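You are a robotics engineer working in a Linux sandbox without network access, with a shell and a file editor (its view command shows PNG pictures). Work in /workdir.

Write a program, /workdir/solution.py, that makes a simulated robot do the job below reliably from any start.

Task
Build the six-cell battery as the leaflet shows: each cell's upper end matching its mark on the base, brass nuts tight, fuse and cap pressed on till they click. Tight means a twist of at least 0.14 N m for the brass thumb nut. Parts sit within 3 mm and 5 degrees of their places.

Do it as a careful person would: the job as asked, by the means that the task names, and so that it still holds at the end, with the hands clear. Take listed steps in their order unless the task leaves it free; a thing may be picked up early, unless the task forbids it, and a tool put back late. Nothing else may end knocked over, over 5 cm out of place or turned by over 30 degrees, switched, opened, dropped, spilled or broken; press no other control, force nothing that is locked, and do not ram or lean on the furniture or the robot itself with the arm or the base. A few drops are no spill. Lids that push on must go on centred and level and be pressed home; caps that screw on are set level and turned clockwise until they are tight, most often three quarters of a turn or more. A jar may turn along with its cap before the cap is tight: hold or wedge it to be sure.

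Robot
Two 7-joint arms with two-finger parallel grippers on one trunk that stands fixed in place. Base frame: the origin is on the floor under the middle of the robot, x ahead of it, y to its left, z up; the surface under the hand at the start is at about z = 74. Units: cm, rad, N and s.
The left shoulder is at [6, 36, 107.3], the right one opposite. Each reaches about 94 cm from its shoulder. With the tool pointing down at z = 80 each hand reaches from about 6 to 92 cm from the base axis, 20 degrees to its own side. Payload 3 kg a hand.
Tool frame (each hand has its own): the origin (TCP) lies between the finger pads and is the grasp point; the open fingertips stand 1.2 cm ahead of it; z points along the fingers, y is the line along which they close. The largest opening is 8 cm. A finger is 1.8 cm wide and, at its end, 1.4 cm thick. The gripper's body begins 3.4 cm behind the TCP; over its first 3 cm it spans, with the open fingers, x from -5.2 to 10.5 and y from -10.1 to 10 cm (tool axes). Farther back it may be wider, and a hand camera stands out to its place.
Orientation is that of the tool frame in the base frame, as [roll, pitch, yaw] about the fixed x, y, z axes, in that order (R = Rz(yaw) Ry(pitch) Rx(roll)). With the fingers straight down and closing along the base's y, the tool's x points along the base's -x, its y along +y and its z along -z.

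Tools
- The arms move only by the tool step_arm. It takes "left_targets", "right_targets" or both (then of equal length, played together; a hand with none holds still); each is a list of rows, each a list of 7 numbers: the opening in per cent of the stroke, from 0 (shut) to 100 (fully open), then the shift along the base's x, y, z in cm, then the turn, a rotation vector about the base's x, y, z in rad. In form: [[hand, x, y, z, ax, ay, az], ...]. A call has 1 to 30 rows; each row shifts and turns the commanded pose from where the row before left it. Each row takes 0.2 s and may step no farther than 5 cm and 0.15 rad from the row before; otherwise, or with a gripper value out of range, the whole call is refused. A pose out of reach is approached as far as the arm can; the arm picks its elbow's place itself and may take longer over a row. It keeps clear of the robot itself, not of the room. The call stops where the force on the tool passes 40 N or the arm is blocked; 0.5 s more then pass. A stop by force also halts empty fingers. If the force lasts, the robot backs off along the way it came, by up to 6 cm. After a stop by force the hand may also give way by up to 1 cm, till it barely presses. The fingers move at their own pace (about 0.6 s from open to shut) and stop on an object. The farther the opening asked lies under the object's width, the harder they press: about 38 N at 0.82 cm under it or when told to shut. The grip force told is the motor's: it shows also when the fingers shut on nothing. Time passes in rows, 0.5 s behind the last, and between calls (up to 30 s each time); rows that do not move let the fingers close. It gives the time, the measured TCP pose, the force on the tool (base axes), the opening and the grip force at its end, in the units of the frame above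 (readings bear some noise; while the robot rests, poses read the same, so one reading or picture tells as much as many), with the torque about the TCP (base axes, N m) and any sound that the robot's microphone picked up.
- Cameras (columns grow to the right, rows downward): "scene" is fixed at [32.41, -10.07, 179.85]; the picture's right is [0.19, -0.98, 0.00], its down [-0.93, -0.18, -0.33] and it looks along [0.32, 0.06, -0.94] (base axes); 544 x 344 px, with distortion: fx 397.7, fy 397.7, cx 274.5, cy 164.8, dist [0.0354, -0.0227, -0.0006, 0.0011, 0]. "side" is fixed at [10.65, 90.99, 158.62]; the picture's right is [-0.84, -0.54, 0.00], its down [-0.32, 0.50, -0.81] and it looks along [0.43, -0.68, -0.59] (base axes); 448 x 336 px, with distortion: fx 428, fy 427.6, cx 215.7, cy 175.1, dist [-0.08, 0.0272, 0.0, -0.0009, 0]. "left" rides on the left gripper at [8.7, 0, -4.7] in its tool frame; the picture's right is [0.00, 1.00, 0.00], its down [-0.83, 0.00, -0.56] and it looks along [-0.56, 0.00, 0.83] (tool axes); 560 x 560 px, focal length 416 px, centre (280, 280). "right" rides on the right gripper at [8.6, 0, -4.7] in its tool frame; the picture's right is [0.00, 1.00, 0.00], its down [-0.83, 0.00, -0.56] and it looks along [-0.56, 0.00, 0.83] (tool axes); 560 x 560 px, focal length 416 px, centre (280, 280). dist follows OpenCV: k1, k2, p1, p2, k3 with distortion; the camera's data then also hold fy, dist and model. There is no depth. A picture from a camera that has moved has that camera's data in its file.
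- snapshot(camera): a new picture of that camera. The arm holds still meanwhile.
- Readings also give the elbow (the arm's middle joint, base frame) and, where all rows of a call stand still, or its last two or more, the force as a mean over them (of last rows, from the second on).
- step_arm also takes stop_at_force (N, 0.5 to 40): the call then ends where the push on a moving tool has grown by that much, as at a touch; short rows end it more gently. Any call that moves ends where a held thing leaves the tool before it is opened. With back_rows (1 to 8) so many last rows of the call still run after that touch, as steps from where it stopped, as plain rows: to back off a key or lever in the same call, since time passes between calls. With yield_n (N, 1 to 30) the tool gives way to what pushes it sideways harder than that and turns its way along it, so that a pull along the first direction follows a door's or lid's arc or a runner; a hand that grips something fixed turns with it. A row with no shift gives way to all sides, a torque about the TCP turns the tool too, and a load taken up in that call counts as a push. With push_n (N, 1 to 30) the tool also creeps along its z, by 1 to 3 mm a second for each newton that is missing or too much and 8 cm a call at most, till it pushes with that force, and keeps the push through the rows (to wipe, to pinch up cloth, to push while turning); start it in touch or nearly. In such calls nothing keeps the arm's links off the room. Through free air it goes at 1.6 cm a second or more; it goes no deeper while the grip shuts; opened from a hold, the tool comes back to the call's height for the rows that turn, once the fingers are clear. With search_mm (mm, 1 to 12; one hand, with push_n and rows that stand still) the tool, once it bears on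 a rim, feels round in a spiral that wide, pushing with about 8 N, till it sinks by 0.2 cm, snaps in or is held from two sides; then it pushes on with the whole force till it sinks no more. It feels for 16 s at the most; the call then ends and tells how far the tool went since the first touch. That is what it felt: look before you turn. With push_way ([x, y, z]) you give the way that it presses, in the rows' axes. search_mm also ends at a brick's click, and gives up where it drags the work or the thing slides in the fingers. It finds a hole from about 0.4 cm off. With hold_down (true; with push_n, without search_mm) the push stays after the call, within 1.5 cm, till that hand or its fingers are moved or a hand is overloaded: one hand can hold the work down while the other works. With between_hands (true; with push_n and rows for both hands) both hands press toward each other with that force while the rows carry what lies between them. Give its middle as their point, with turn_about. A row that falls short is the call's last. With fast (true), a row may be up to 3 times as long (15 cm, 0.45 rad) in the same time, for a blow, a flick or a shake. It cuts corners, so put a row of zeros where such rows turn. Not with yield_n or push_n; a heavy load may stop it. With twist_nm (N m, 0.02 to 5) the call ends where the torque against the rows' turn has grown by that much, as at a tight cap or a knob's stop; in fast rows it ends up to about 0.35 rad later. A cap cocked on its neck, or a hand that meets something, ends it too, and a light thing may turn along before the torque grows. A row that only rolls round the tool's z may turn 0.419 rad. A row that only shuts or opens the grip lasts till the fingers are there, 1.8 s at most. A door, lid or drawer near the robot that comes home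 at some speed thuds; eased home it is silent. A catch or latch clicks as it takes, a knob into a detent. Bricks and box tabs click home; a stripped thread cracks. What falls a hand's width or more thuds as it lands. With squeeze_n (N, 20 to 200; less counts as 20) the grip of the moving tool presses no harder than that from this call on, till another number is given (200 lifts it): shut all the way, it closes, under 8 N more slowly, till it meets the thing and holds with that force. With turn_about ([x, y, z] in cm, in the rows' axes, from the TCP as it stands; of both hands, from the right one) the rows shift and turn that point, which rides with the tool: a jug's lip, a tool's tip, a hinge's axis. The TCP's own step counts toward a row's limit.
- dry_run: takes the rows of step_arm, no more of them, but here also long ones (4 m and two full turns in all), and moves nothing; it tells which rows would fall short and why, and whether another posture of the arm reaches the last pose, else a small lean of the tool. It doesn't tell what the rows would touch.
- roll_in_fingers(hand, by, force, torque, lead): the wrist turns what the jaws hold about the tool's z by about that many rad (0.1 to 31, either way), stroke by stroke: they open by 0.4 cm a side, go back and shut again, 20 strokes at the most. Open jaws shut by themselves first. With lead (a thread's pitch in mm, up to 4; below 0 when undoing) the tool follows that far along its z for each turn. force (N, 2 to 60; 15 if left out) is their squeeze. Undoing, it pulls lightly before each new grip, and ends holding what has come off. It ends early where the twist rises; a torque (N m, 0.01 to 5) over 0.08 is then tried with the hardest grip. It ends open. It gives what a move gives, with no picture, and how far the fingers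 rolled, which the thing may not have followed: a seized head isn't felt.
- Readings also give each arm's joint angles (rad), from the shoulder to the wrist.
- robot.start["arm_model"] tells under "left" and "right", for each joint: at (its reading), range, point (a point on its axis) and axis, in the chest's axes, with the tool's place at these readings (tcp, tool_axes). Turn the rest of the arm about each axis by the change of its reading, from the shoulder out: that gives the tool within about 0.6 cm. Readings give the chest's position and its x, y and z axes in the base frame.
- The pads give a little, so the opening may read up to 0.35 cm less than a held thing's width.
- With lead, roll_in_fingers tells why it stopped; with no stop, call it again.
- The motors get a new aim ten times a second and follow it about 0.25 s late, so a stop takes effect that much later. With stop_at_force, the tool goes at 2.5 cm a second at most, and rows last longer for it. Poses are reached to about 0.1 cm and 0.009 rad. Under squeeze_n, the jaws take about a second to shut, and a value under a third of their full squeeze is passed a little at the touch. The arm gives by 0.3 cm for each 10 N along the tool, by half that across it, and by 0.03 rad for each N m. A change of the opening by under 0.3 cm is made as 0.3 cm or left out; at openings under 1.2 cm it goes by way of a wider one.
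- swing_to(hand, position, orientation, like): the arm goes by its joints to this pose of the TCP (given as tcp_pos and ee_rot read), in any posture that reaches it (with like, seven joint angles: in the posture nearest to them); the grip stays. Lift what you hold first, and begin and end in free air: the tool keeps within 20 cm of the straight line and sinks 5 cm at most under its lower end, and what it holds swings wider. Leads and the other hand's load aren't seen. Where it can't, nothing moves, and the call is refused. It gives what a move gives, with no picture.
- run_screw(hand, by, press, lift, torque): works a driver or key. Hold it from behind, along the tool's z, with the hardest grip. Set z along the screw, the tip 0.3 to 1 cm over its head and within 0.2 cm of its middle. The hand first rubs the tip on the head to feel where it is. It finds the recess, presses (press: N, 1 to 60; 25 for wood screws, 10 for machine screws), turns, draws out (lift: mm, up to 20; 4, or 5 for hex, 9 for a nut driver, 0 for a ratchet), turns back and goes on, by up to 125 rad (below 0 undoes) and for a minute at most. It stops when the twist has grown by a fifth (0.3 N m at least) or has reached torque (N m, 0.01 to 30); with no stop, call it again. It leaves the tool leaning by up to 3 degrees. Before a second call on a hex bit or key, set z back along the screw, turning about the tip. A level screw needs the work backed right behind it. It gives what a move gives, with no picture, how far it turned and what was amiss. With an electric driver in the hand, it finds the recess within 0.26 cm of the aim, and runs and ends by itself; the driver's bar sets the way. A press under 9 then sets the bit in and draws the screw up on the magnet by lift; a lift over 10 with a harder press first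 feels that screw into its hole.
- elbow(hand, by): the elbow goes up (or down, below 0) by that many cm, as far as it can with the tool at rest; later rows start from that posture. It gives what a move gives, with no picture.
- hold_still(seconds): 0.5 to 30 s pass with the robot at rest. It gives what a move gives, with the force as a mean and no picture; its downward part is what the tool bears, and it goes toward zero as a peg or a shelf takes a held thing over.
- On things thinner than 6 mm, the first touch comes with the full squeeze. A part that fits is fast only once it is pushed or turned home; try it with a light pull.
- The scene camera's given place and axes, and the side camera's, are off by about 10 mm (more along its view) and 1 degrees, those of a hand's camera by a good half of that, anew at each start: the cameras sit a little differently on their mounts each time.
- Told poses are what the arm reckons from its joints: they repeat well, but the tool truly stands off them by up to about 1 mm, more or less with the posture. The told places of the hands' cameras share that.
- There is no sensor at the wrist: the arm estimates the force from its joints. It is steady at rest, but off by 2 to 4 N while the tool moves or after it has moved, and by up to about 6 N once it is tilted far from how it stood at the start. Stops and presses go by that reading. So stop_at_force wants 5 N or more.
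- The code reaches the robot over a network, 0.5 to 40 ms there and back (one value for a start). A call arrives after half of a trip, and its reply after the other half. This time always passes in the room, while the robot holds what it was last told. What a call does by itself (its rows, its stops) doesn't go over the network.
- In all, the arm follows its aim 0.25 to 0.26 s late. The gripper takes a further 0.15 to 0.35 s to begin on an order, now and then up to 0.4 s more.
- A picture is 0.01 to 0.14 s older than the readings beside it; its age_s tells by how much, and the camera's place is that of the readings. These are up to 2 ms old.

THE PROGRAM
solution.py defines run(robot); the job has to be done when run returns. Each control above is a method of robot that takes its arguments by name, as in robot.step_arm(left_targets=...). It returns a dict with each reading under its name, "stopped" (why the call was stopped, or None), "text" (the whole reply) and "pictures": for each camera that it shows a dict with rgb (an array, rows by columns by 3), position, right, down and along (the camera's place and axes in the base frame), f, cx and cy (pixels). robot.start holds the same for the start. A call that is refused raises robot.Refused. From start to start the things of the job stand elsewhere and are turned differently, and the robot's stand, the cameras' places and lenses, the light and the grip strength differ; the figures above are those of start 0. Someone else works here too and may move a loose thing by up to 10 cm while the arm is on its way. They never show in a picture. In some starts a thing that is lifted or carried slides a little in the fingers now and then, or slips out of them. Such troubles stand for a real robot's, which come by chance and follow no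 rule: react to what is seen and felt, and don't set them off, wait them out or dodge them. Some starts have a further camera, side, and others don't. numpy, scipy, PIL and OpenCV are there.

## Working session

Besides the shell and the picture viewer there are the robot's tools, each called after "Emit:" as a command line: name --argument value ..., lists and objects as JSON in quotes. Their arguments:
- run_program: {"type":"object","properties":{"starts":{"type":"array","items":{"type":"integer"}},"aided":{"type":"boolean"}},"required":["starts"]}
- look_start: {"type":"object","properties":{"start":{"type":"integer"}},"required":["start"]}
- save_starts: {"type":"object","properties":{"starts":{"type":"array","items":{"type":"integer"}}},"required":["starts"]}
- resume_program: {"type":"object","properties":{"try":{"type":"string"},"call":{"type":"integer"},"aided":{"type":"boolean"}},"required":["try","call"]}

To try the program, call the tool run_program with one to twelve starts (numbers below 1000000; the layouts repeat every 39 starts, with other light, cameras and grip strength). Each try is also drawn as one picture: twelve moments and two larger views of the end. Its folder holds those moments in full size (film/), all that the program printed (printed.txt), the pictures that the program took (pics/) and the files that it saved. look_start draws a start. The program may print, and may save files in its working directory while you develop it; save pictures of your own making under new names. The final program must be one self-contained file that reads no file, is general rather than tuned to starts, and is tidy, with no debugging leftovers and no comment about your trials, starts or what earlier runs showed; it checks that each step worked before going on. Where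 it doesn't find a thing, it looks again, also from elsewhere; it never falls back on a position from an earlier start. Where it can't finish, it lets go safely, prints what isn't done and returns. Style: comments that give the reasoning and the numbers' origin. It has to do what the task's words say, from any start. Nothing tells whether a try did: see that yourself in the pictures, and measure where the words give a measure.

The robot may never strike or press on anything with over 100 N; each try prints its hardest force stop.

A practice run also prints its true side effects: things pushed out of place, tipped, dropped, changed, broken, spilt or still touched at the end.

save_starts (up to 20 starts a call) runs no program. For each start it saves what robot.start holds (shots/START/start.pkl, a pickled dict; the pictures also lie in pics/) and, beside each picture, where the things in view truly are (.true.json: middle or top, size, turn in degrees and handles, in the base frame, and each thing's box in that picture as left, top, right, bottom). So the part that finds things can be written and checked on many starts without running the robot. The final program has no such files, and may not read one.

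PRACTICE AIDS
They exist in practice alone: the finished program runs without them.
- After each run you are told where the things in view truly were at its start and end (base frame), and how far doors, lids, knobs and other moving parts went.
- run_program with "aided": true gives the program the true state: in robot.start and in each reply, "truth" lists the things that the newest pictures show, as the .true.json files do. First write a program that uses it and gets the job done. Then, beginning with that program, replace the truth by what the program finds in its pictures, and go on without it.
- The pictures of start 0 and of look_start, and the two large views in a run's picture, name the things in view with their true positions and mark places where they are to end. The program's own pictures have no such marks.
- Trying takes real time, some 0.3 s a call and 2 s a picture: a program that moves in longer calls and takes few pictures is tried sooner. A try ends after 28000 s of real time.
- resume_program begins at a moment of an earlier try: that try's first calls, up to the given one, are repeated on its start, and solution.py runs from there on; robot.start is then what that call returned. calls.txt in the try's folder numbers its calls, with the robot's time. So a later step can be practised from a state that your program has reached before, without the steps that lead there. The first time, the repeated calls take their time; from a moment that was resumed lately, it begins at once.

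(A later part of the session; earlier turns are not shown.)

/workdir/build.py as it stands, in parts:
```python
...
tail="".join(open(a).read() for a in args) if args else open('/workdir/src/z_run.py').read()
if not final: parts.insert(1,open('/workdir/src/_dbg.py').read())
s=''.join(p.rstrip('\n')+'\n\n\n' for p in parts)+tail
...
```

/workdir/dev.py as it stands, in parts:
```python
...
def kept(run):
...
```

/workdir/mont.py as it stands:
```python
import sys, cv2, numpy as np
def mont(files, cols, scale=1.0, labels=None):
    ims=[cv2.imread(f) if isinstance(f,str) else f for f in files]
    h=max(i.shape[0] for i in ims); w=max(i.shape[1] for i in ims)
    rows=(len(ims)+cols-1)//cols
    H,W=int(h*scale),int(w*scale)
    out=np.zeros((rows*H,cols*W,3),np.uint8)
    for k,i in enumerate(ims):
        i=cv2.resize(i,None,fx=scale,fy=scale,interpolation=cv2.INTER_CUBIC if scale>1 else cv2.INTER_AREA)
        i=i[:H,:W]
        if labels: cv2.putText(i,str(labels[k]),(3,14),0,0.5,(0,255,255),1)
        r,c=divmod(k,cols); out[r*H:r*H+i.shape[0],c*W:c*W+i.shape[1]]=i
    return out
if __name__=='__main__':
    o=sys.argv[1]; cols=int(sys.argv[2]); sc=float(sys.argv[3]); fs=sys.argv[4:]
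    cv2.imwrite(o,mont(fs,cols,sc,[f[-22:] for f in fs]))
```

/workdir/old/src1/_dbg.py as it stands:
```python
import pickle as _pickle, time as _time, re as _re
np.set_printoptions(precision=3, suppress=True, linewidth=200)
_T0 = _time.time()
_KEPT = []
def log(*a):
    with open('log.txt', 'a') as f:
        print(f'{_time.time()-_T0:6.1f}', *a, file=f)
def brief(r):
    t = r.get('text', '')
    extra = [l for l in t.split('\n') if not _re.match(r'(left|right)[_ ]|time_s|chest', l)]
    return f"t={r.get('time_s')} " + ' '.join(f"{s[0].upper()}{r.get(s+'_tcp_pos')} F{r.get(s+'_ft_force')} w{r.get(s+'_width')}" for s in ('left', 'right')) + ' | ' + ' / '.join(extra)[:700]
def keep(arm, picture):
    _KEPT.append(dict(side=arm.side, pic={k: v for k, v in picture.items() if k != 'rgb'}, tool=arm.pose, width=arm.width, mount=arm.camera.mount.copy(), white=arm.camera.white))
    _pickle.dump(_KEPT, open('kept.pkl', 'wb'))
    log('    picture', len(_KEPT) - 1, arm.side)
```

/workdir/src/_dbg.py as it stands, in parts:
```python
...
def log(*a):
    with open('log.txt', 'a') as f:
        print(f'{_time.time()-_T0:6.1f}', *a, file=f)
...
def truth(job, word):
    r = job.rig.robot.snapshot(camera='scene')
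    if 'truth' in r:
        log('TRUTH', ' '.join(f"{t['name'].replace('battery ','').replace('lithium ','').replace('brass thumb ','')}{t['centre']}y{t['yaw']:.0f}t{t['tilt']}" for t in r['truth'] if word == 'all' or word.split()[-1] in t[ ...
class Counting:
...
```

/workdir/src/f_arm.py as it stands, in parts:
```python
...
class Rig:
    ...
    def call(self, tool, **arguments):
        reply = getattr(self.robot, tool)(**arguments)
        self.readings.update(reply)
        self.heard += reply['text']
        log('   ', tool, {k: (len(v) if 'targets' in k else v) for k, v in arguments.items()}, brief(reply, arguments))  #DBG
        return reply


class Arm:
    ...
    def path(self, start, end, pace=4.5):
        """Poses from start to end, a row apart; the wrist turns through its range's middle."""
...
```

```bash
cd /workdir; ./ls_ | head -150
```

```text
   1.0 FOUND base[58.   3.9 74.6]t0s0.00 nut[53.7 -4.8 74.9]t0s0.00 nut[51.1  1.  74.9]t1s0.00 cap[71.4 -7.2 75. ]t1s0.00 fuse[79.  -6.1 74.7]t1s0.00
   1.0 STATE 672 11
   1.3     elbow {'hand': 'left', 'by': 30} t=583.0 L[54.56, -1.17, 92.43] F[1.3, -0.4, 1.3] w7.99 J[2.8, -0.7, -2.1, 1.9, -0.7, 1.0, 0.5] | 
   3.0     swing_to {'hand': 'left', 'position': [40.0, 50.0, 110.0], 'like': [-0.3906070436976868, 0.0, 0.0, 2.2, 0.0, 1.1, -0.3952088803002387], 'orientation': [3.141592653589793, 0.0, 3.1
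   3.2 PICK 0.43 right nut
   5.4 INSPECT nut 0.72 [53.705 -4.71  74.131] 1 [0.029 0.085 0.016 0.005 0.012 0.   ]
   5.4 STATE 680 11
   5.7 PICK 0.43 right nut
   6.7 TAKE right nut 0.7 cost 0.0 lean 1 True [-0.029 -0.017 -0.     0.     0.    -0.   ]
   7.5 GRIP 1.91 1.95
   8.9 HELD nut 0.46 28 [-0.049  0.002  0.105 -0.    -0.004  0.   ]
   8.9 STATE 688 11
   9.2 PUT right nut (0, 0) (np.float64(3.24421199235853), 10.0)
  13.3 LOCATE 2 0.56 0.45 [57.926  3.937 74.044] [-0.064  0.044  0.036  0.008  0.002 -0.003]
  14.2 HELD nut 0.62 0 [-0.049 -0.108  0.078 -0.003 -0.005  0.   ]
  15.3 HELD nut 0.63 0 [-0.059 -0.142  0.091 -0.006 -0.003  0.   ]
  15.5 LOCATE 3 0.56 0.45 [57.929  3.952 74.079] [-0.006  0.014  0.034 -0.001  0.001 -0.001]
  17.0 AT [ 8.471  0.026 11.297  7.874 -0.038 11.299]
  21.8 HELD nut 0.62 0 [-0.04  -0.119  0.127 -0.003 -0.     0.   ]
  21.8 IN 10.49 False
  36.8 NUT 0.53 [ 8.272  0.099 10.513]
  36.8 STROKE 1 True 0.513 0.513 [-0.21  0.21  0.  ]
  53.9 NUT 0.53 [ 8.301  0.142 10.448]
  53.9 STROKE 2 True 0.448 0.447 [-0.1   0.25  0.02]
  70.1 NUT 0.5 [ 8.386  0.138 10.368]
  70.1 STROKE 3 True 0.368 0.377 [-0.17  0.42  0.  ]
  88.7 NUT 0.53 [ 8.388  0.183 10.343]
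  88.7 STROKE 4 True 0.344 0.32 [-0.1   0.14 -0.04]
 110.2 NUT 0.5 [ 8.429  0.201 10.298]
 110.2 STROKE 5 True 0.299 0.27 [ 0.01  0.18 -0.03]
 131.7 NUT 0.52 [ 8.458  0.253 10.215]
 131.7 STROKE 6 True 0.216 0.22 [ 0.01  0.37 -0.06]
 150.7 NUT 0.51 [ 8.511  0.249 10.138]
 150.7 STROKE 7 True 0.139 0.151 [0.05 0.08 0.02]
 170.4 NUT 0.52 [ 8.508  0.242 10.114]
 170.4 STROKE 8 True 0.115 0.09 [-0.11  0.1   0.07]
 170.7 STATE 757 11
 172.5 LOCATE 2 0.79 0.6 [57.772  3.667 74.438] [ 0.035 -0.321  0.362  0.004  0.036  0.077]
 172.7 SEEN nut 0.48 [ 7.81  -0.038 10.015  8.41  -0.038 10.022]
 173.2 TRUTH base[57.9, 3.2, 79.4]y-31t0 nut[64.9, -1.0, 84.6]y-167t0 nut[51.0, 0.9, 74.6]y-24t0
 173.2 STATE 762 12
 174.3 PICK 5.02 left nut
 175.3     swing_to {'hand': 'right', 'position': [40.0, -50.0, 110.0], 'like': [-0.3906070436976868, 0.0, 0.0, 2.2, 0.0, 1.1, -0.3952088803002387], 'orientation': [3.141592653589793, 0.0, 3
 177.9 INSPECT nut 0.67 [51.119  0.991 73.93 ] 2 [ 0.05  -0.065 -0.221 -0.014 -0.016  0.   ]
 177.9 STATE 769 12
 179.0 PICK 4.5 right nut
 180.1     swing_to {'hand': 'left', 'position': [40.0, 50.0, 110.0], 'like': [-0.3906070436976868, 0.0, 0.0, 2.2, 0.0, 1.1, -0.3952088803002387], 'orientation': [3.141592653589793, 0.0, 3.1
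 181.8 TAKE right nut 0.15 cost 2.2 lean 26 False [ 0.093  0.09  -0.003 -0.     0.     0.   ]
 181.8 TROUBLE the nut is no longer where it was
 182.2 TRUTH base[57.9, 3.2, 79.4]y-31t0 link strip[57.9, 3.3, 75.3]y-31t0 black cell holder[58.0, 3.3, 76.2]y-31t0 grey cell holder[57.9, 3.3, 82.5]y149t3 contact board[58.0, 3.2, 84.1]y-31
 182.2 STATE 776 12
 183.2     swing_to {'hand': 'right', 'position': [40.0, -50.0, 110.0], 'like': [-0.3906070436976868, 0.0, 0.0, 2.2, 0.0, 1.1, -0.3952088803002387], 'orientation': [3.141592653589793, 0.0, 3
 183.9     swing_to {'hand': 'left', 'position': [42.57966496693273, 29.29891429921922, 105.861518382301], 'like': [0.18118260283142976, 0.0, 0.0, 2.2, 0.0, 1.1, 0.4383801540280272], 'orient
 184.7     swing_to {'hand': 'left', 'position': [42.57966496693273, 15.29891429921922, 105.861518382301], 'like': [0.5149820243910401, 0.0, 0.0, 2.2, 0.0, 1.1, 0.7721795755876375], 'orienta
 185.5     swing_to {'hand': 'left', 'position': [42.57966496693273, 1.29891429921922, 105.861518382301], 'like': [0.759049612122484, 0.0, 0.0, 2.2, 0.0, 1.1, 1.0162471633190817], 'orientati
 186.3     swing_to {'hand': 'left', 'position': [50.457449610925764, 0.7302684084122266, 102.83548998484856], 'like': [0.6706647997892807, 0.0, 0.0, 2.2, 0.0, 1.1, 0.9278623509858788], 'ori
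 187.1     swing_to {'hand': 'left', 'position': [50.457449610925764, 14.730268408412227, 102.83548998484856], 'like': [0.44624234359015746, 0.0, 0.0, 2.2, 0.0, 1.1, 0.7034398947867553], 'or
 187.8     swing_to {'hand': 'left', 'position': [50.457449610925764, 28.730268408412226, 102.83548998484856], 'like': [0.162086585242271, 0.0, 0.0, 2.2, 0.0, 1.1, 0.4192841364388684], 'orie
 188.8     swing_to {'hand': 'left', 'position': [66.45744961092576, 28.730268408412226, 102.83548998484856], 'like': [0.11967085789773667, 0.0, 0.0, 2.2, 0.0, 1.1, 0.3768684090943344], 'ori
 189.5     swing_to {'hand': 'left', 'position': [66.45744961092576, 14.730268408412227, 102.83548998484856], 'like': [0.3382892691162969, 0.0, 0.0, 2.2, 0.0, 1.1, 0.5954868203128951], 'orie
 190.3     swing_to {'hand': 'left', 'position': [66.45744961092576, 0.7302684084122266, 102.83548998484856], 'like': [0.5281100640406367, 0.0, 0.0, 2.2, 0.0, 1.1, 0.785307615237234], 'orien
 191.8     swing_to {'hand': 'left', 'position': [40.0, 50.0, 110.0], 'like': [-0.3906070436976868, 0.0, 0.0, 2.2, 0.0, 1.1, -0.3952088803002387], 'orientation': [3.141592653589793, 0.0, 3.1
 192.6     swing_to {'hand': 'right', 'position': [42.57966496693273, -29.29891429921922, 105.861518382301], 'like': [0.18118260283142976, 0.0, 0.0, 2.2, 0.0, 1.1, 0.43838015402802744], 'ori
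 193.5     swing_to {'hand': 'right', 'position': [42.57966496693273, -15.29891429921922, 105.861518382301], 'like': [0.5149820243910401, 0.0, 0.0, 2.2, 0.0, 1.1, 0.7721795755876377], 'orien
 194.3     swing_to {'hand': 'right', 'position': [42.57966496693273, -1.29891429921922, 105.861518382301], 'like': [0.759049612122484, 0.0, 0.0, 2.2, 0.0, 1.1, 1.0162471633190817], 'orienta
 195.3     swing_to {'hand': 'right', 'position': [50.457449610925764, -0.7302684084122266, 102.83548998484856], 'like': [0.6706647997892807, 0.0, 0.0, 2.2, 0.0, 1.1, 0.9278623509858783], 'o
 196.0     swing_to {'hand': 'right', 'position': [50.457449610925764, -14.730268408412227, 102.83548998484856], 'like': [0.44624234359015746, 0.0, 0.0, 2.2, 0.0, 1.1, 0.7034398947867551], '
 196.8     swing_to {'hand': 'right', 'position': [50.457449610925764, -28.730268408412226, 102.83548998484856], 'like': [0.162086585242271, 0.0, 0.0, 2.2, 0.0, 1.1, 0.41928413643886864], 'o
 197.7     swing_to {'hand': 'right', 'position': [66.45744961092576, -28.730268408412226, 102.83548998484856], 'like': [0.11967085789773667, 0.0, 0.0, 2.2, 0.0, 1.1, 0.3768684090943344], 'o
 198.6     swing_to {'hand': 'right', 'position': [66.45744961092576, -14.730268408412227, 102.83548998484856], 'like': [0.3382892691162969, 0.0, 0.0, 2.2, 0.0, 1.1, 0.5954868203128947], 'or
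 199.5     swing_to {'hand': 'right', 'position': [66.45744961092576, -0.7302684084122266, 102.83548998484856], 'like': [0.5281100640406367, 0.0, 0.0, 2.2, 0.0, 1.1, 0.7853076152372342], 'or
 201.2     swing_to {'hand': 'right', 'position': [40.0, -50.0, 110.0], 'like': [-0.3906070436976868, 0.0, 0.0, 2.2, 0.0, 1.1, -0.3952088803002387], 'orientation': [3.141592653589793, 0.0, 3
 201.2 SURVEYED
 221.4 FOUND base[58.   3.3 74.6]t0s0.32 nut[51.1  1.1 74.9]t1s0.63 cap[71.5 -7.1 74.9]t1s0.86 fuse[78.9 -6.1 74.8]t1s0.54
 225.8 PICK 3.58 right nut
 228.9 INSPECT nut 0.27 [51.094  1.118 74.115] 2 [ 0.035  0.036 -0.048 -0.03  -0.036  0.   ]
 228.9 TROUBLE the nut is no longer where it was
 229.5 TRUTH base[57.9, 3.2, 79.4]y-31t0 link strip[57.9, 3.3, 75.3]y-31t0 black cell holder[58.0, 3.3, 76.2]y-31t0 grey cell holder[57.9, 3.3, 82.5]y149t3 contact board[58.0, 3.2, 84.1]y-31
 229.5 STATE 826 12
 231.6     swing_to {'hand': 'right', 'position': [40.0, -50.0, 110.0], 'like': [-0.3906070436976868, 0.0, 0.0, 2.2, 0.0, 1.1, -0.3952088803002387], 'orientation': [3.141592653589793, 0.0, 3
 232.0     swing_to {'hand': 'left', 'position': [49.692317168771424, 46.44116138808216, 113.861518382301], 'like': [-0.23457103103911575, 0.0, 0.0, 2.2, 0.0, 1.1, 0.28442590795663136], 'ori
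 232.9     swing_to {'hand': 'left', 'position': [49.692317168771424, 32.44116138808216, 113.861518382301], 'like': [0.08127285719918215, 0.0, 0.0, 2.2, 0.0, 1.1, 0.6002697961949295], 'orien
 233.7     swing_to {'hand': 'left', 'position': [49.692317168771424, 18.441161388082158, 113.861518382301], 'like': [0.38212148696389386, 0.0, 0.0, 2.2, 0.0, 1.1, 0.9011184259596412], 'orie
 234.6     swing_to {'hand': 'left', 'position': [57.78959093391718, 17.3426218841949, 110.83548998484856], 'like': [0.3457799220842912, 0.0, 0.0, 2.2, 0.0, 1.1, 0.8647768610800384], 'orient
 235.6     swing_to {'hand': 'left', 'position': [57.78959093391718, 31.3426218841949, 110.83548998484856], 'like': [0.08968759085112459, 0.0, 0.0, 2.2, 0.0, 1.1, 0.6086845298468715], 'orien
 236.5     swing_to {'hand': 'left', 'position': [57.78959093391718, 45.342621884194905, 110.83548998484856], 'like': [-0.1784762378576668, 0.0, 0.0, 2.2, 0.0, 1.1, 0.34052070113807975], 'or
 237.8     swing_to {'hand': 'left', 'position': [73.78959093391718, 45.342621884194905, 110.83548998484856], 'like': [-0.13695519114478924, 0.0, 0.0, 2.2, 0.0, 1.1, 0.3820417478509581], 'or
 238.8     swing_to {'hand': 'left', 'position': [73.78959093391718, 31.3426218841949, 110.83548998484856], 'like': [0.0685956483053497, 0.0, 0.0, 2.2, 0.0, 1.1, 0.5875925873010965], 'orient
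 239.5     swing_to {'hand': 'left', 'position': [73.78959093391718, 17.3426218841949, 110.83548998484856], 'like': [0.2685752143541006, 0.0, 0.0, 2.2, 0.0, 1.1, 0.7875721533498474], 'orient
 241.2     swing_to {'hand': 'left', 'position': [40.0, 50.0, 110.0], 'like': [-0.3906070436976868, 0.0, 0.0, 2.2, 0.0, 1.1, -0.3952088803002387], 'orientation': [3.141592653589793, 0.0, 3.1
 241.9     swing_to {'hand': 'right', 'position': [49.692317168771424, -46.44116138808216, 113.861518382301], 'like': [-0.23457103103911575, 0.0, 0.0, 2.2, 0.0, 1.1, 0.28442590795663136], 'o
 242.8     swing_to {'hand': 'right', 'position': [49.692317168771424, -32.44116138808216, 113.861518382301], 'like': [0.08127285719918215, 0.0, 0.0, 2.2, 0.0, 1.1, 0.6002697961949293], 'ori
 243.7     swing_to {'hand': 'right', 'position': [49.692317168771424, -18.441161388082158, 113.861518382301], 'like': [0.38212148696389386, 0.0, 0.0, 2.2, 0.0, 1.1, 0.901118425959641], 'ori
 244.5     swing_to {'hand': 'right', 'position': [57.78959093391718, -17.3426218841949, 110.83548998484856], 'like': [0.3457799220842912, 0.0, 0.0, 2.2, 0.0, 1.1, 0.8647768610800384], 'orie
 245.6     swing_to {'hand': 'right', 'position': [57.78959093391718, -31.3426218841949, 110.83548998484856], 'like': [0.08968759085112459, 0.0, 0.0, 2.2, 0.0, 1.1, 0.6086845298468715], 'ori
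 246.5     swing_to {'hand': 'right', 'position': [57.78959093391718, -45.342621884194905, 110.83548998484856], 'like': [-0.1784762378576668, 0.0, 0.0, 2.2, 0.0, 1.1, 0.3405207011380802], 'o
 247.6     swing_to {'hand': 'right', 'position': [73.78959093391718, -45.342621884194905, 110.83548998484856], 'like': [-0.13695519114478924, 0.0, 0.0, 2.2, 0.0, 1.1, 0.3820417478509577], '
 248.5     swing_to {'hand': 'right', 'position': [73.78959093391718, -31.3426218841949, 110.83548998484856], 'like': [0.0685956483053497, 0.0, 0.0, 2.2, 0.0, 1.1, 0.5875925873010968], 'orie
 249.2     swing_to {'hand': 'right', 'position': [73.78959093391718, -17.3426218841949, 110.83548998484856], 'like': [0.2685752143541006, 0.0, 0.0, 2.2, 0.0, 1.1, 0.7875721533498476], 'orie
 250.9     swing_to {'hand': 'right', 'position': [40.0, -50.0, 110.0], 'like': [-0.3906070436976868, 0.0, 0.0, 2.2, 0.0, 1.1, -0.3952088803002387], 'orientation': [3.141592653589793, 0.0, 3
 250.9 SURVEYED
 280.4 TROUBLE the base was not found
 286.2 TRUTH base[57.9, 3.2, 79.4]y-31t0 link strip[57.9, 3.3, 75.3]y-31t0 black cell holder[58.0, 3.3, 76.2]y-31t0 grey cell holder[57.9, 3.3, 82.5]y149t3 contact board[58.0, 3.2, 84.1]y-31
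 286.2 STATE 870 12
 286.8     swing_to {'hand': 'left', 'position': [44.882322776164315, 32.0, 111.861518382301], 'like': [0.10251388701103265, 0.0, 0.0, 2.2, 0.0, 1.1, 0.09791205040848094], 'orientation': [3.
 287.6     swing_to {'hand': 'left', 'position': [44.882322776164315, 18.0, 111.861518382301], 'like': [0.43355870846956474, 0.0, 0.0, 2.2, 0.0, 1.1, 0.4289568718670127], 'orientation': [3.1
 288.4     swing_to {'hand': 'left', 'position': [44.882322776164315, 4.0, 111.861518382301], 'like': [0.6886065171441371, 0.0, 0.0, 2.2, 0.0, 1.1, 0.6840046805415856], 'orientation': [3.141
 289.2     swing_to {'hand': 'left', 'position': [52.6852437683898, 4.0, 108.83548998484856], 'like': [0.6008881368903366, 0.0, 0.0, 2.2, 0.0, 1.1, 0.596286300287785], 'orientation': [3.1415
 290.1     swing_to {'hand': 'left', 'position': [52.6852437683898, 18.0, 108.83548998484856], 'like': [0.3679971575413937, 0.0, 0.0, 2.2, 0.0, 1.1, 0.3633953209388414], 'orientation': [3.14
 290.9     swing_to {'hand': 'left', 'position': [52.6852437683898, 32.0, 108.83548998484856], 'like': [0.08547143470934607, 0.0, 0.0, 2.2, 0.0, 1.1, 0.08086959810679417], 'orientation': [3.
 292.0     swing_to {'hand': 'left', 'position': [68.68524376838981, 32.0, 108.83548998484856], 'like': [0.06372447297366007, 0.0, 0.0, 2.2, 0.0, 1.1, 0.05912263637110815], 'orientation': [3
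 293.0     swing_to {'hand': 'left', 'position': [68.68524376838981, 18.0, 108.83548998484856], 'like': [0.27962551507338423, 0.0, 0.0, 2.2, 0.0, 1.1, 0.2750236784708324], 'orientation': [3.
 293.9     swing_to {'hand': 'left', 'position': [68.68524376838981, 4.0, 108.83548998484856], 'like': [0.4720019431856121, 0.0, 0.0, 2.2, 0.0, 1.1, 0.4674001065830602], 'orientation': [3.14
 295.7     swing_to {'hand': 'left', 'position': [40.0, 50.0, 110.0], 'like': [-0.3906070436976868, 0.0, 0.0, 2.2, 0.0, 1.1, -0.3952088803002387], 'orientation': [3.141592653589793, 0.0, 3.1
 296.2     swing_to {'hand': 'right', 'position': [44.882322776164315, -32.0, 111.861518382301], 'like': [0.10251388701103265, 0.0, 0.0, 2.2, 0.0, 1.1, 0.09791205040848094], 'orientation': [
 297.0     swing_to {'hand': 'right', 'position': [44.882322776164315, -18.0, 111.861518382301], 'like': [0.43355870846956474, 0.0, 0.0, 2.2, 0.0, 1.1, 0.4289568718670129], 'orientation': [3
 297.8     swing_to {'hand': 'right', 'position': [44.882322776164315, -4.0, 111.861518382301], 'like': [0.6886065171441371, 0.0, 0.0, 2.2, 0.0, 1.1, 0.6840046805415854], 'orientation': [3.1
 298.6     swing_to {'hand': 'right', 'position': [52.6852437683898, -4.0, 108.83548998484856], 'like': [0.6008881368903366, 0.0, 0.0, 2.2, 0.0, 1.1, 0.596286300287785], 'orientation': [3.14
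 299.5     swing_to {'hand': 'right', 'position': [52.6852437683898, -18.0, 108.83548998484856], 'like': [0.3679971575413937, 0.0, 0.0, 2.2, 0.0, 1.1, 0.36339532093884186], 'orientation': [3
 300.3     swing_to {'hand': 'right', 'position': [52.6852437683898, -32.0, 108.83548998484856], 'like': [0.08547143470934607, 0.0, 0.0, 2.2, 0.0, 1.1, 0.08086959810679417], 'orientation': [
 301.4     swing_to {'hand': 'right', 'position': [68.68524376838981, -32.0, 108.83548998484856], 'like': [0.06372447297366007, 0.0, 0.0, 2.2, 0.0, 1.1, 0.05912263637110815], 'orientation': 
 302.2     swing_to {'hand': 'right', 'position': [68.68524376838981, -18.0, 108.83548998484856], 'like': [0.27962551507338423, 0.0, 0.0, 2.2, 0.0, 1.1, 0.2750236784708324], 'orientation': [
 303.2     swing_to {'hand': 'right', 'position': [68.68524376838981, -4.0, 108.83548998484856], 'like': [0.4720019431856121, 0.0, 0.0, 2.2, 0.0, 1.1, 0.4674001065830604], 'orientation': [3.
 304.9     swing_to {'hand': 'right', 'position': [40.0, -50.0, 110.0], 'like': [-0.3906070436976868, 0.0, 0.0, 2.2, 0.0, 1.1, -0.3952088803002387], 'orientation': [3.141592653589793, 0.0, 3
 304.9 SURVEYED
 315.7 FOUND base[57.9  3.4 74.8]t0s0.33 nut[51.1  1.  74.8]t2s0.70 cap[71.4 -7.1 74.9]t1s0.79 fuse[79.  -6.1 74.6]t2s0.67
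 319.1 PICK 4.87 left nut
 322.1 INSPECT nut 0.7 [51.079  0.976 73.901] 1 [-0.043 -0.037 -0.172 -0.003  0.047 -0.   ]
 322.1 STATE 915 12
 322.4     elbow {'hand': 'left', 'by': 30} t=929.9 L[46.19, -6.06, 82.09] F[0.4, -1.1, 4.0] w5.99 J[0.6, 0.6, 0.4, 2.0, -1.3, 1.0, -0.9] | 
 323.4 PICK 5.09 left nut
 324.4 TAKE left nut 0.63 cost 2.7 lean 39 False [-0.02   0.038 -0.001  0.    -0.    -0.   ]
 325.2 GRIP 1.84 1.95
 326.1 HELD nut 0.56 0 [ 0.061  0.049  0.064 -0.002  0.004  0.   ]
 326.2 STATE 924 12
 326.2 PUT left nut (0, 0) None
 327.6 STAGE 0.64
 329.6 HELD nut 0.55 0 [-0.004 -0.012  0.001 -0.007  0.026 -0.   ]
 330.2 DOWN nut [49.994 -8.029 74.   ] 60
 330.9 STATE 931 12
 331.2 PICK 0.42 left nut
 333.3 INSPECT nut 0.78 [50.059 -8.079 73.914] 2 [-0.011 -0.081 -0.086  0.039  0.005 -0.   ]
 333.3 STATE 936 12
 333.7 PICK 0.5 left nut
 334.8 TAKE left nut 0.73 cost 0.1 lean 2 True [-0.015  0.003  0.    -0.     0.     0.   ]
 336.2 GRIP 1.93 1.95
 337.4 HELD nut 0.67 0 [ 0.08   0.066  0.217 -0.008  0.001 -0.   ]
 337.4 STATE 945 12
 337.5 PUT left nut (0, 0) (np.float64(4.424550943351649), 10.0)
 342.5 LOCATE 2 0.58 0.45 [57.804  3.404 74.298] [-0.088 -0.009  0.112 -0.002  0.024 -0.016]
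```

```bash
cd /workdir && python3 - <<'E'
s=open('src/_dbg.py').read()
s=s.replace("y{t['yaw']:.0f}t{t['tilt']}\"","y{t.get('yaw',0):.0f}t{t.get('tilt')}\"").replace("for t in r['truth'] if word == 'all' or word.split()[-1] in t['name'] or 'base' in t['name']","for t in r['truth'] if any(w in t['name'] for w in (('battery base', 'link', 'cell', 'contact', 'battery cover', 'brass', 'fuse', 'socket cap') if word == 'all' else (word.split()[-1], 'battery base')))")
open('src/_dbg.py','w').write(s)
s=open('src/f_arm.py').read()
s=s.replace("log('   ', tool, {k: (len(v) if 'targets' in k else v) for k, v in arguments.items()}","log('   ', '+' + tool, {k: (len(v) if 'targets' in k else v) for k, v in arguments.items() if k not in ('position', 'like', 'orientation')}")
open('src/f_arm.py','w').write(s)
E
cat > lg <<'E'
#!/bin/bash
d=$(ls -d /workdir/runs/${1:-*}* | sort | tail -1)
sed -E "s/ \| stops so far: [0-9]+, the hardest at [0-9]+ N//; s/step_arm \{//; s/_targets//; s/np.float64//g" $d/log.txt
E
cat > ls_ <<'E'
#!/bin/bash
/workdir/lg $1 | grep -vE "^ *[0-9.]+     ('|picture|\+|swing)" | cut -c1-${2:-170}
E
./lg 030 | sed -n '/ IN 10.49/,/STATE 757/p' | grep -v "picture\|NUT\|STROKE" | sed -E 's/J\[.*\]//' | cut -c1-130 | tail -32; python3 - <<'E'
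import sys; sys.path.insert(0,'/workdir')
from dev import *
V=kept('030')
cv2.imwrite('/tmp/a.png',np.vstack([np.hstack([cv2.resize(v.rgb[:,:,::-1],(400,400)) for v in V[k:k+4]]) for k in (9,15)]))
E
```

```text
  70.3     'right': 1} t=644.0 R[64.94, -0.84, 85.83] F[3.0, 0.6, 0.5] w3.01  | 
  71.1     'right': 13} t=647.2 R[64.92, -0.88, 85.82] F[-1.3, 2.3, -2.0] w3.01  | 
  74.4     'right': 1, 'squeeze_n': 20} t=649.2 R[64.85, -0.9, 85.84] F[-0.2, 0.3, -0.6] w1.91  | 
  75.9     'right': 1} t=649.9 R[64.85, -0.9, 85.84] F[-0.5, -0.1, 1.6] w1.91  | 
  86.7     'right': 13, 'twist_nm': 0.3} t=653.0 R[64.84, -0.89, 85.75] F[0.3, 2.5, 1.1] w1.91  | 
  88.1     'right': 1} t=654.0 R[64.95, -0.89, 85.74] F[-0.2, 1.6, 1.7] w3.01  | 
  88.9     'right': 1} t=654.8 R[64.94, -0.88, 85.75] F[0.0, 1.7, 1.6] w3.01  | 
  89.8     'right': 13} t=657.9 R[64.9, -0.91, 85.73] F[1.1, 1.2, -0.9] w3.01  | 
  93.8     'right': 1, 'squeeze_n': 20} t=659.7 R[64.91, -0.81, 85.74] F[0.8, 0.9, -0.1] w1.91  | 
  96.0     'right': 1} t=660.4 R[64.91, -0.81, 85.74] F[0.5, 0.6, 1.7] w1.91  | 
 108.1     'right': 13, 'twist_nm': 0.3} t=663.5 R[64.86, -0.81, 85.68] F[-2.7, 1.3, 0.3] w1.91  | 
 109.8     'right': 1} t=664.7 R[64.92, -0.85, 85.68] F[1.1, 0.6, 0.7] w3.01  | 
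 110.4     'right': 1} t=665.5 R[64.92, -0.85, 85.69] F[1.0, 0.6, 0.7] w3.01  | 
 111.1     'right': 13} t=668.6 R[65.01, -0.92, 85.71] F[-0.3, -0.2, 0.6] w3.01  | 
 116.2     'right': 1, 'squeeze_n': 20} t=670.7 R[64.97, -0.87, 85.72] F[0.2, 0.9, 0.3] w1.91  | 
 118.4     'right': 1} t=671.4 R[64.97, -0.87, 85.72] F[-0.1, 0.6, 2.3] w1.91  | 
 129.3     'right': 13, 'twist_nm': 0.3} t=674.5 R[64.95, -0.82, 85.64] F[-0.8, 0.0, 0.7] w1.91  | 
 131.2     'right': 1} t=675.5 R[65.03, -0.82, 85.63] F[2.5, 0.4, -0.1] w3.01  | 
 132.0     'right': 1} t=676.2 R[65.01, -0.82, 85.64] F[2.6, 0.3, -0.1] w3.01  | 
 132.8     'right': 13} t=679.4 R[65.02, -0.83, 85.64] F[1.3, 2.2, 0.4] w3.01  | 
 136.9     'right': 1, 'squeeze_n': 20} t=681.4 R[65.02, -0.88, 85.67] F[2.8, -0.3, 0.6] w1.91  | 
 138.7     'right': 1} t=682.1 R[65.02, -0.87, 85.67] F[2.6, -0.5, 2.9] w1.91  | 
 148.8     'right': 13, 'twist_nm': 0.3} t=685.5 R[64.95, -0.83, 85.6] F[0.7, 1.4, -1.3] w1.91  | 
 150.1     'right': 1} t=686.4 R[64.96, -0.83, 85.6] F[0.7, 0.7, -1.5] w3.01  | 
 150.9     'right': 1} t=687.2 R[65.08, -0.85, 85.57] F[0.7, 0.7, -1.0] w3.01  | 
 152.3     'right': 13} t=690.3 R[65.0, -0.83, 85.61] F[1.3, 1.5, 0.9] w3.01  | 
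 154.3     'right': 1, 'squeeze_n': 20} t=691.6 R[65.03, -0.87, 85.59] F[1.9, -1.3, -0.5] w1.91  | 
 156.0     'right': 1} t=692.4 R[65.03, -0.87, 85.59] F[1.4, -1.3, 1.9] w1.91  | 
 168.3     'right': 13, 'twist_nm': 0.3} t=697.9 R[64.98, -0.91, 85.44] F[-1.7, 1.0, 0.2] w1.94  | 
 169.8     'right': 1} t=699.0 R[65.02, -0.89, 85.47] F[0.4, 1.4, 0.8] w3.04  | 
 170.7     'right': 3} t=700.2 R[65.06, -0.88, 88.5] F[0.0, 1.3, -0.2] w3.04  | 
 170.7 STATE 757 11
```

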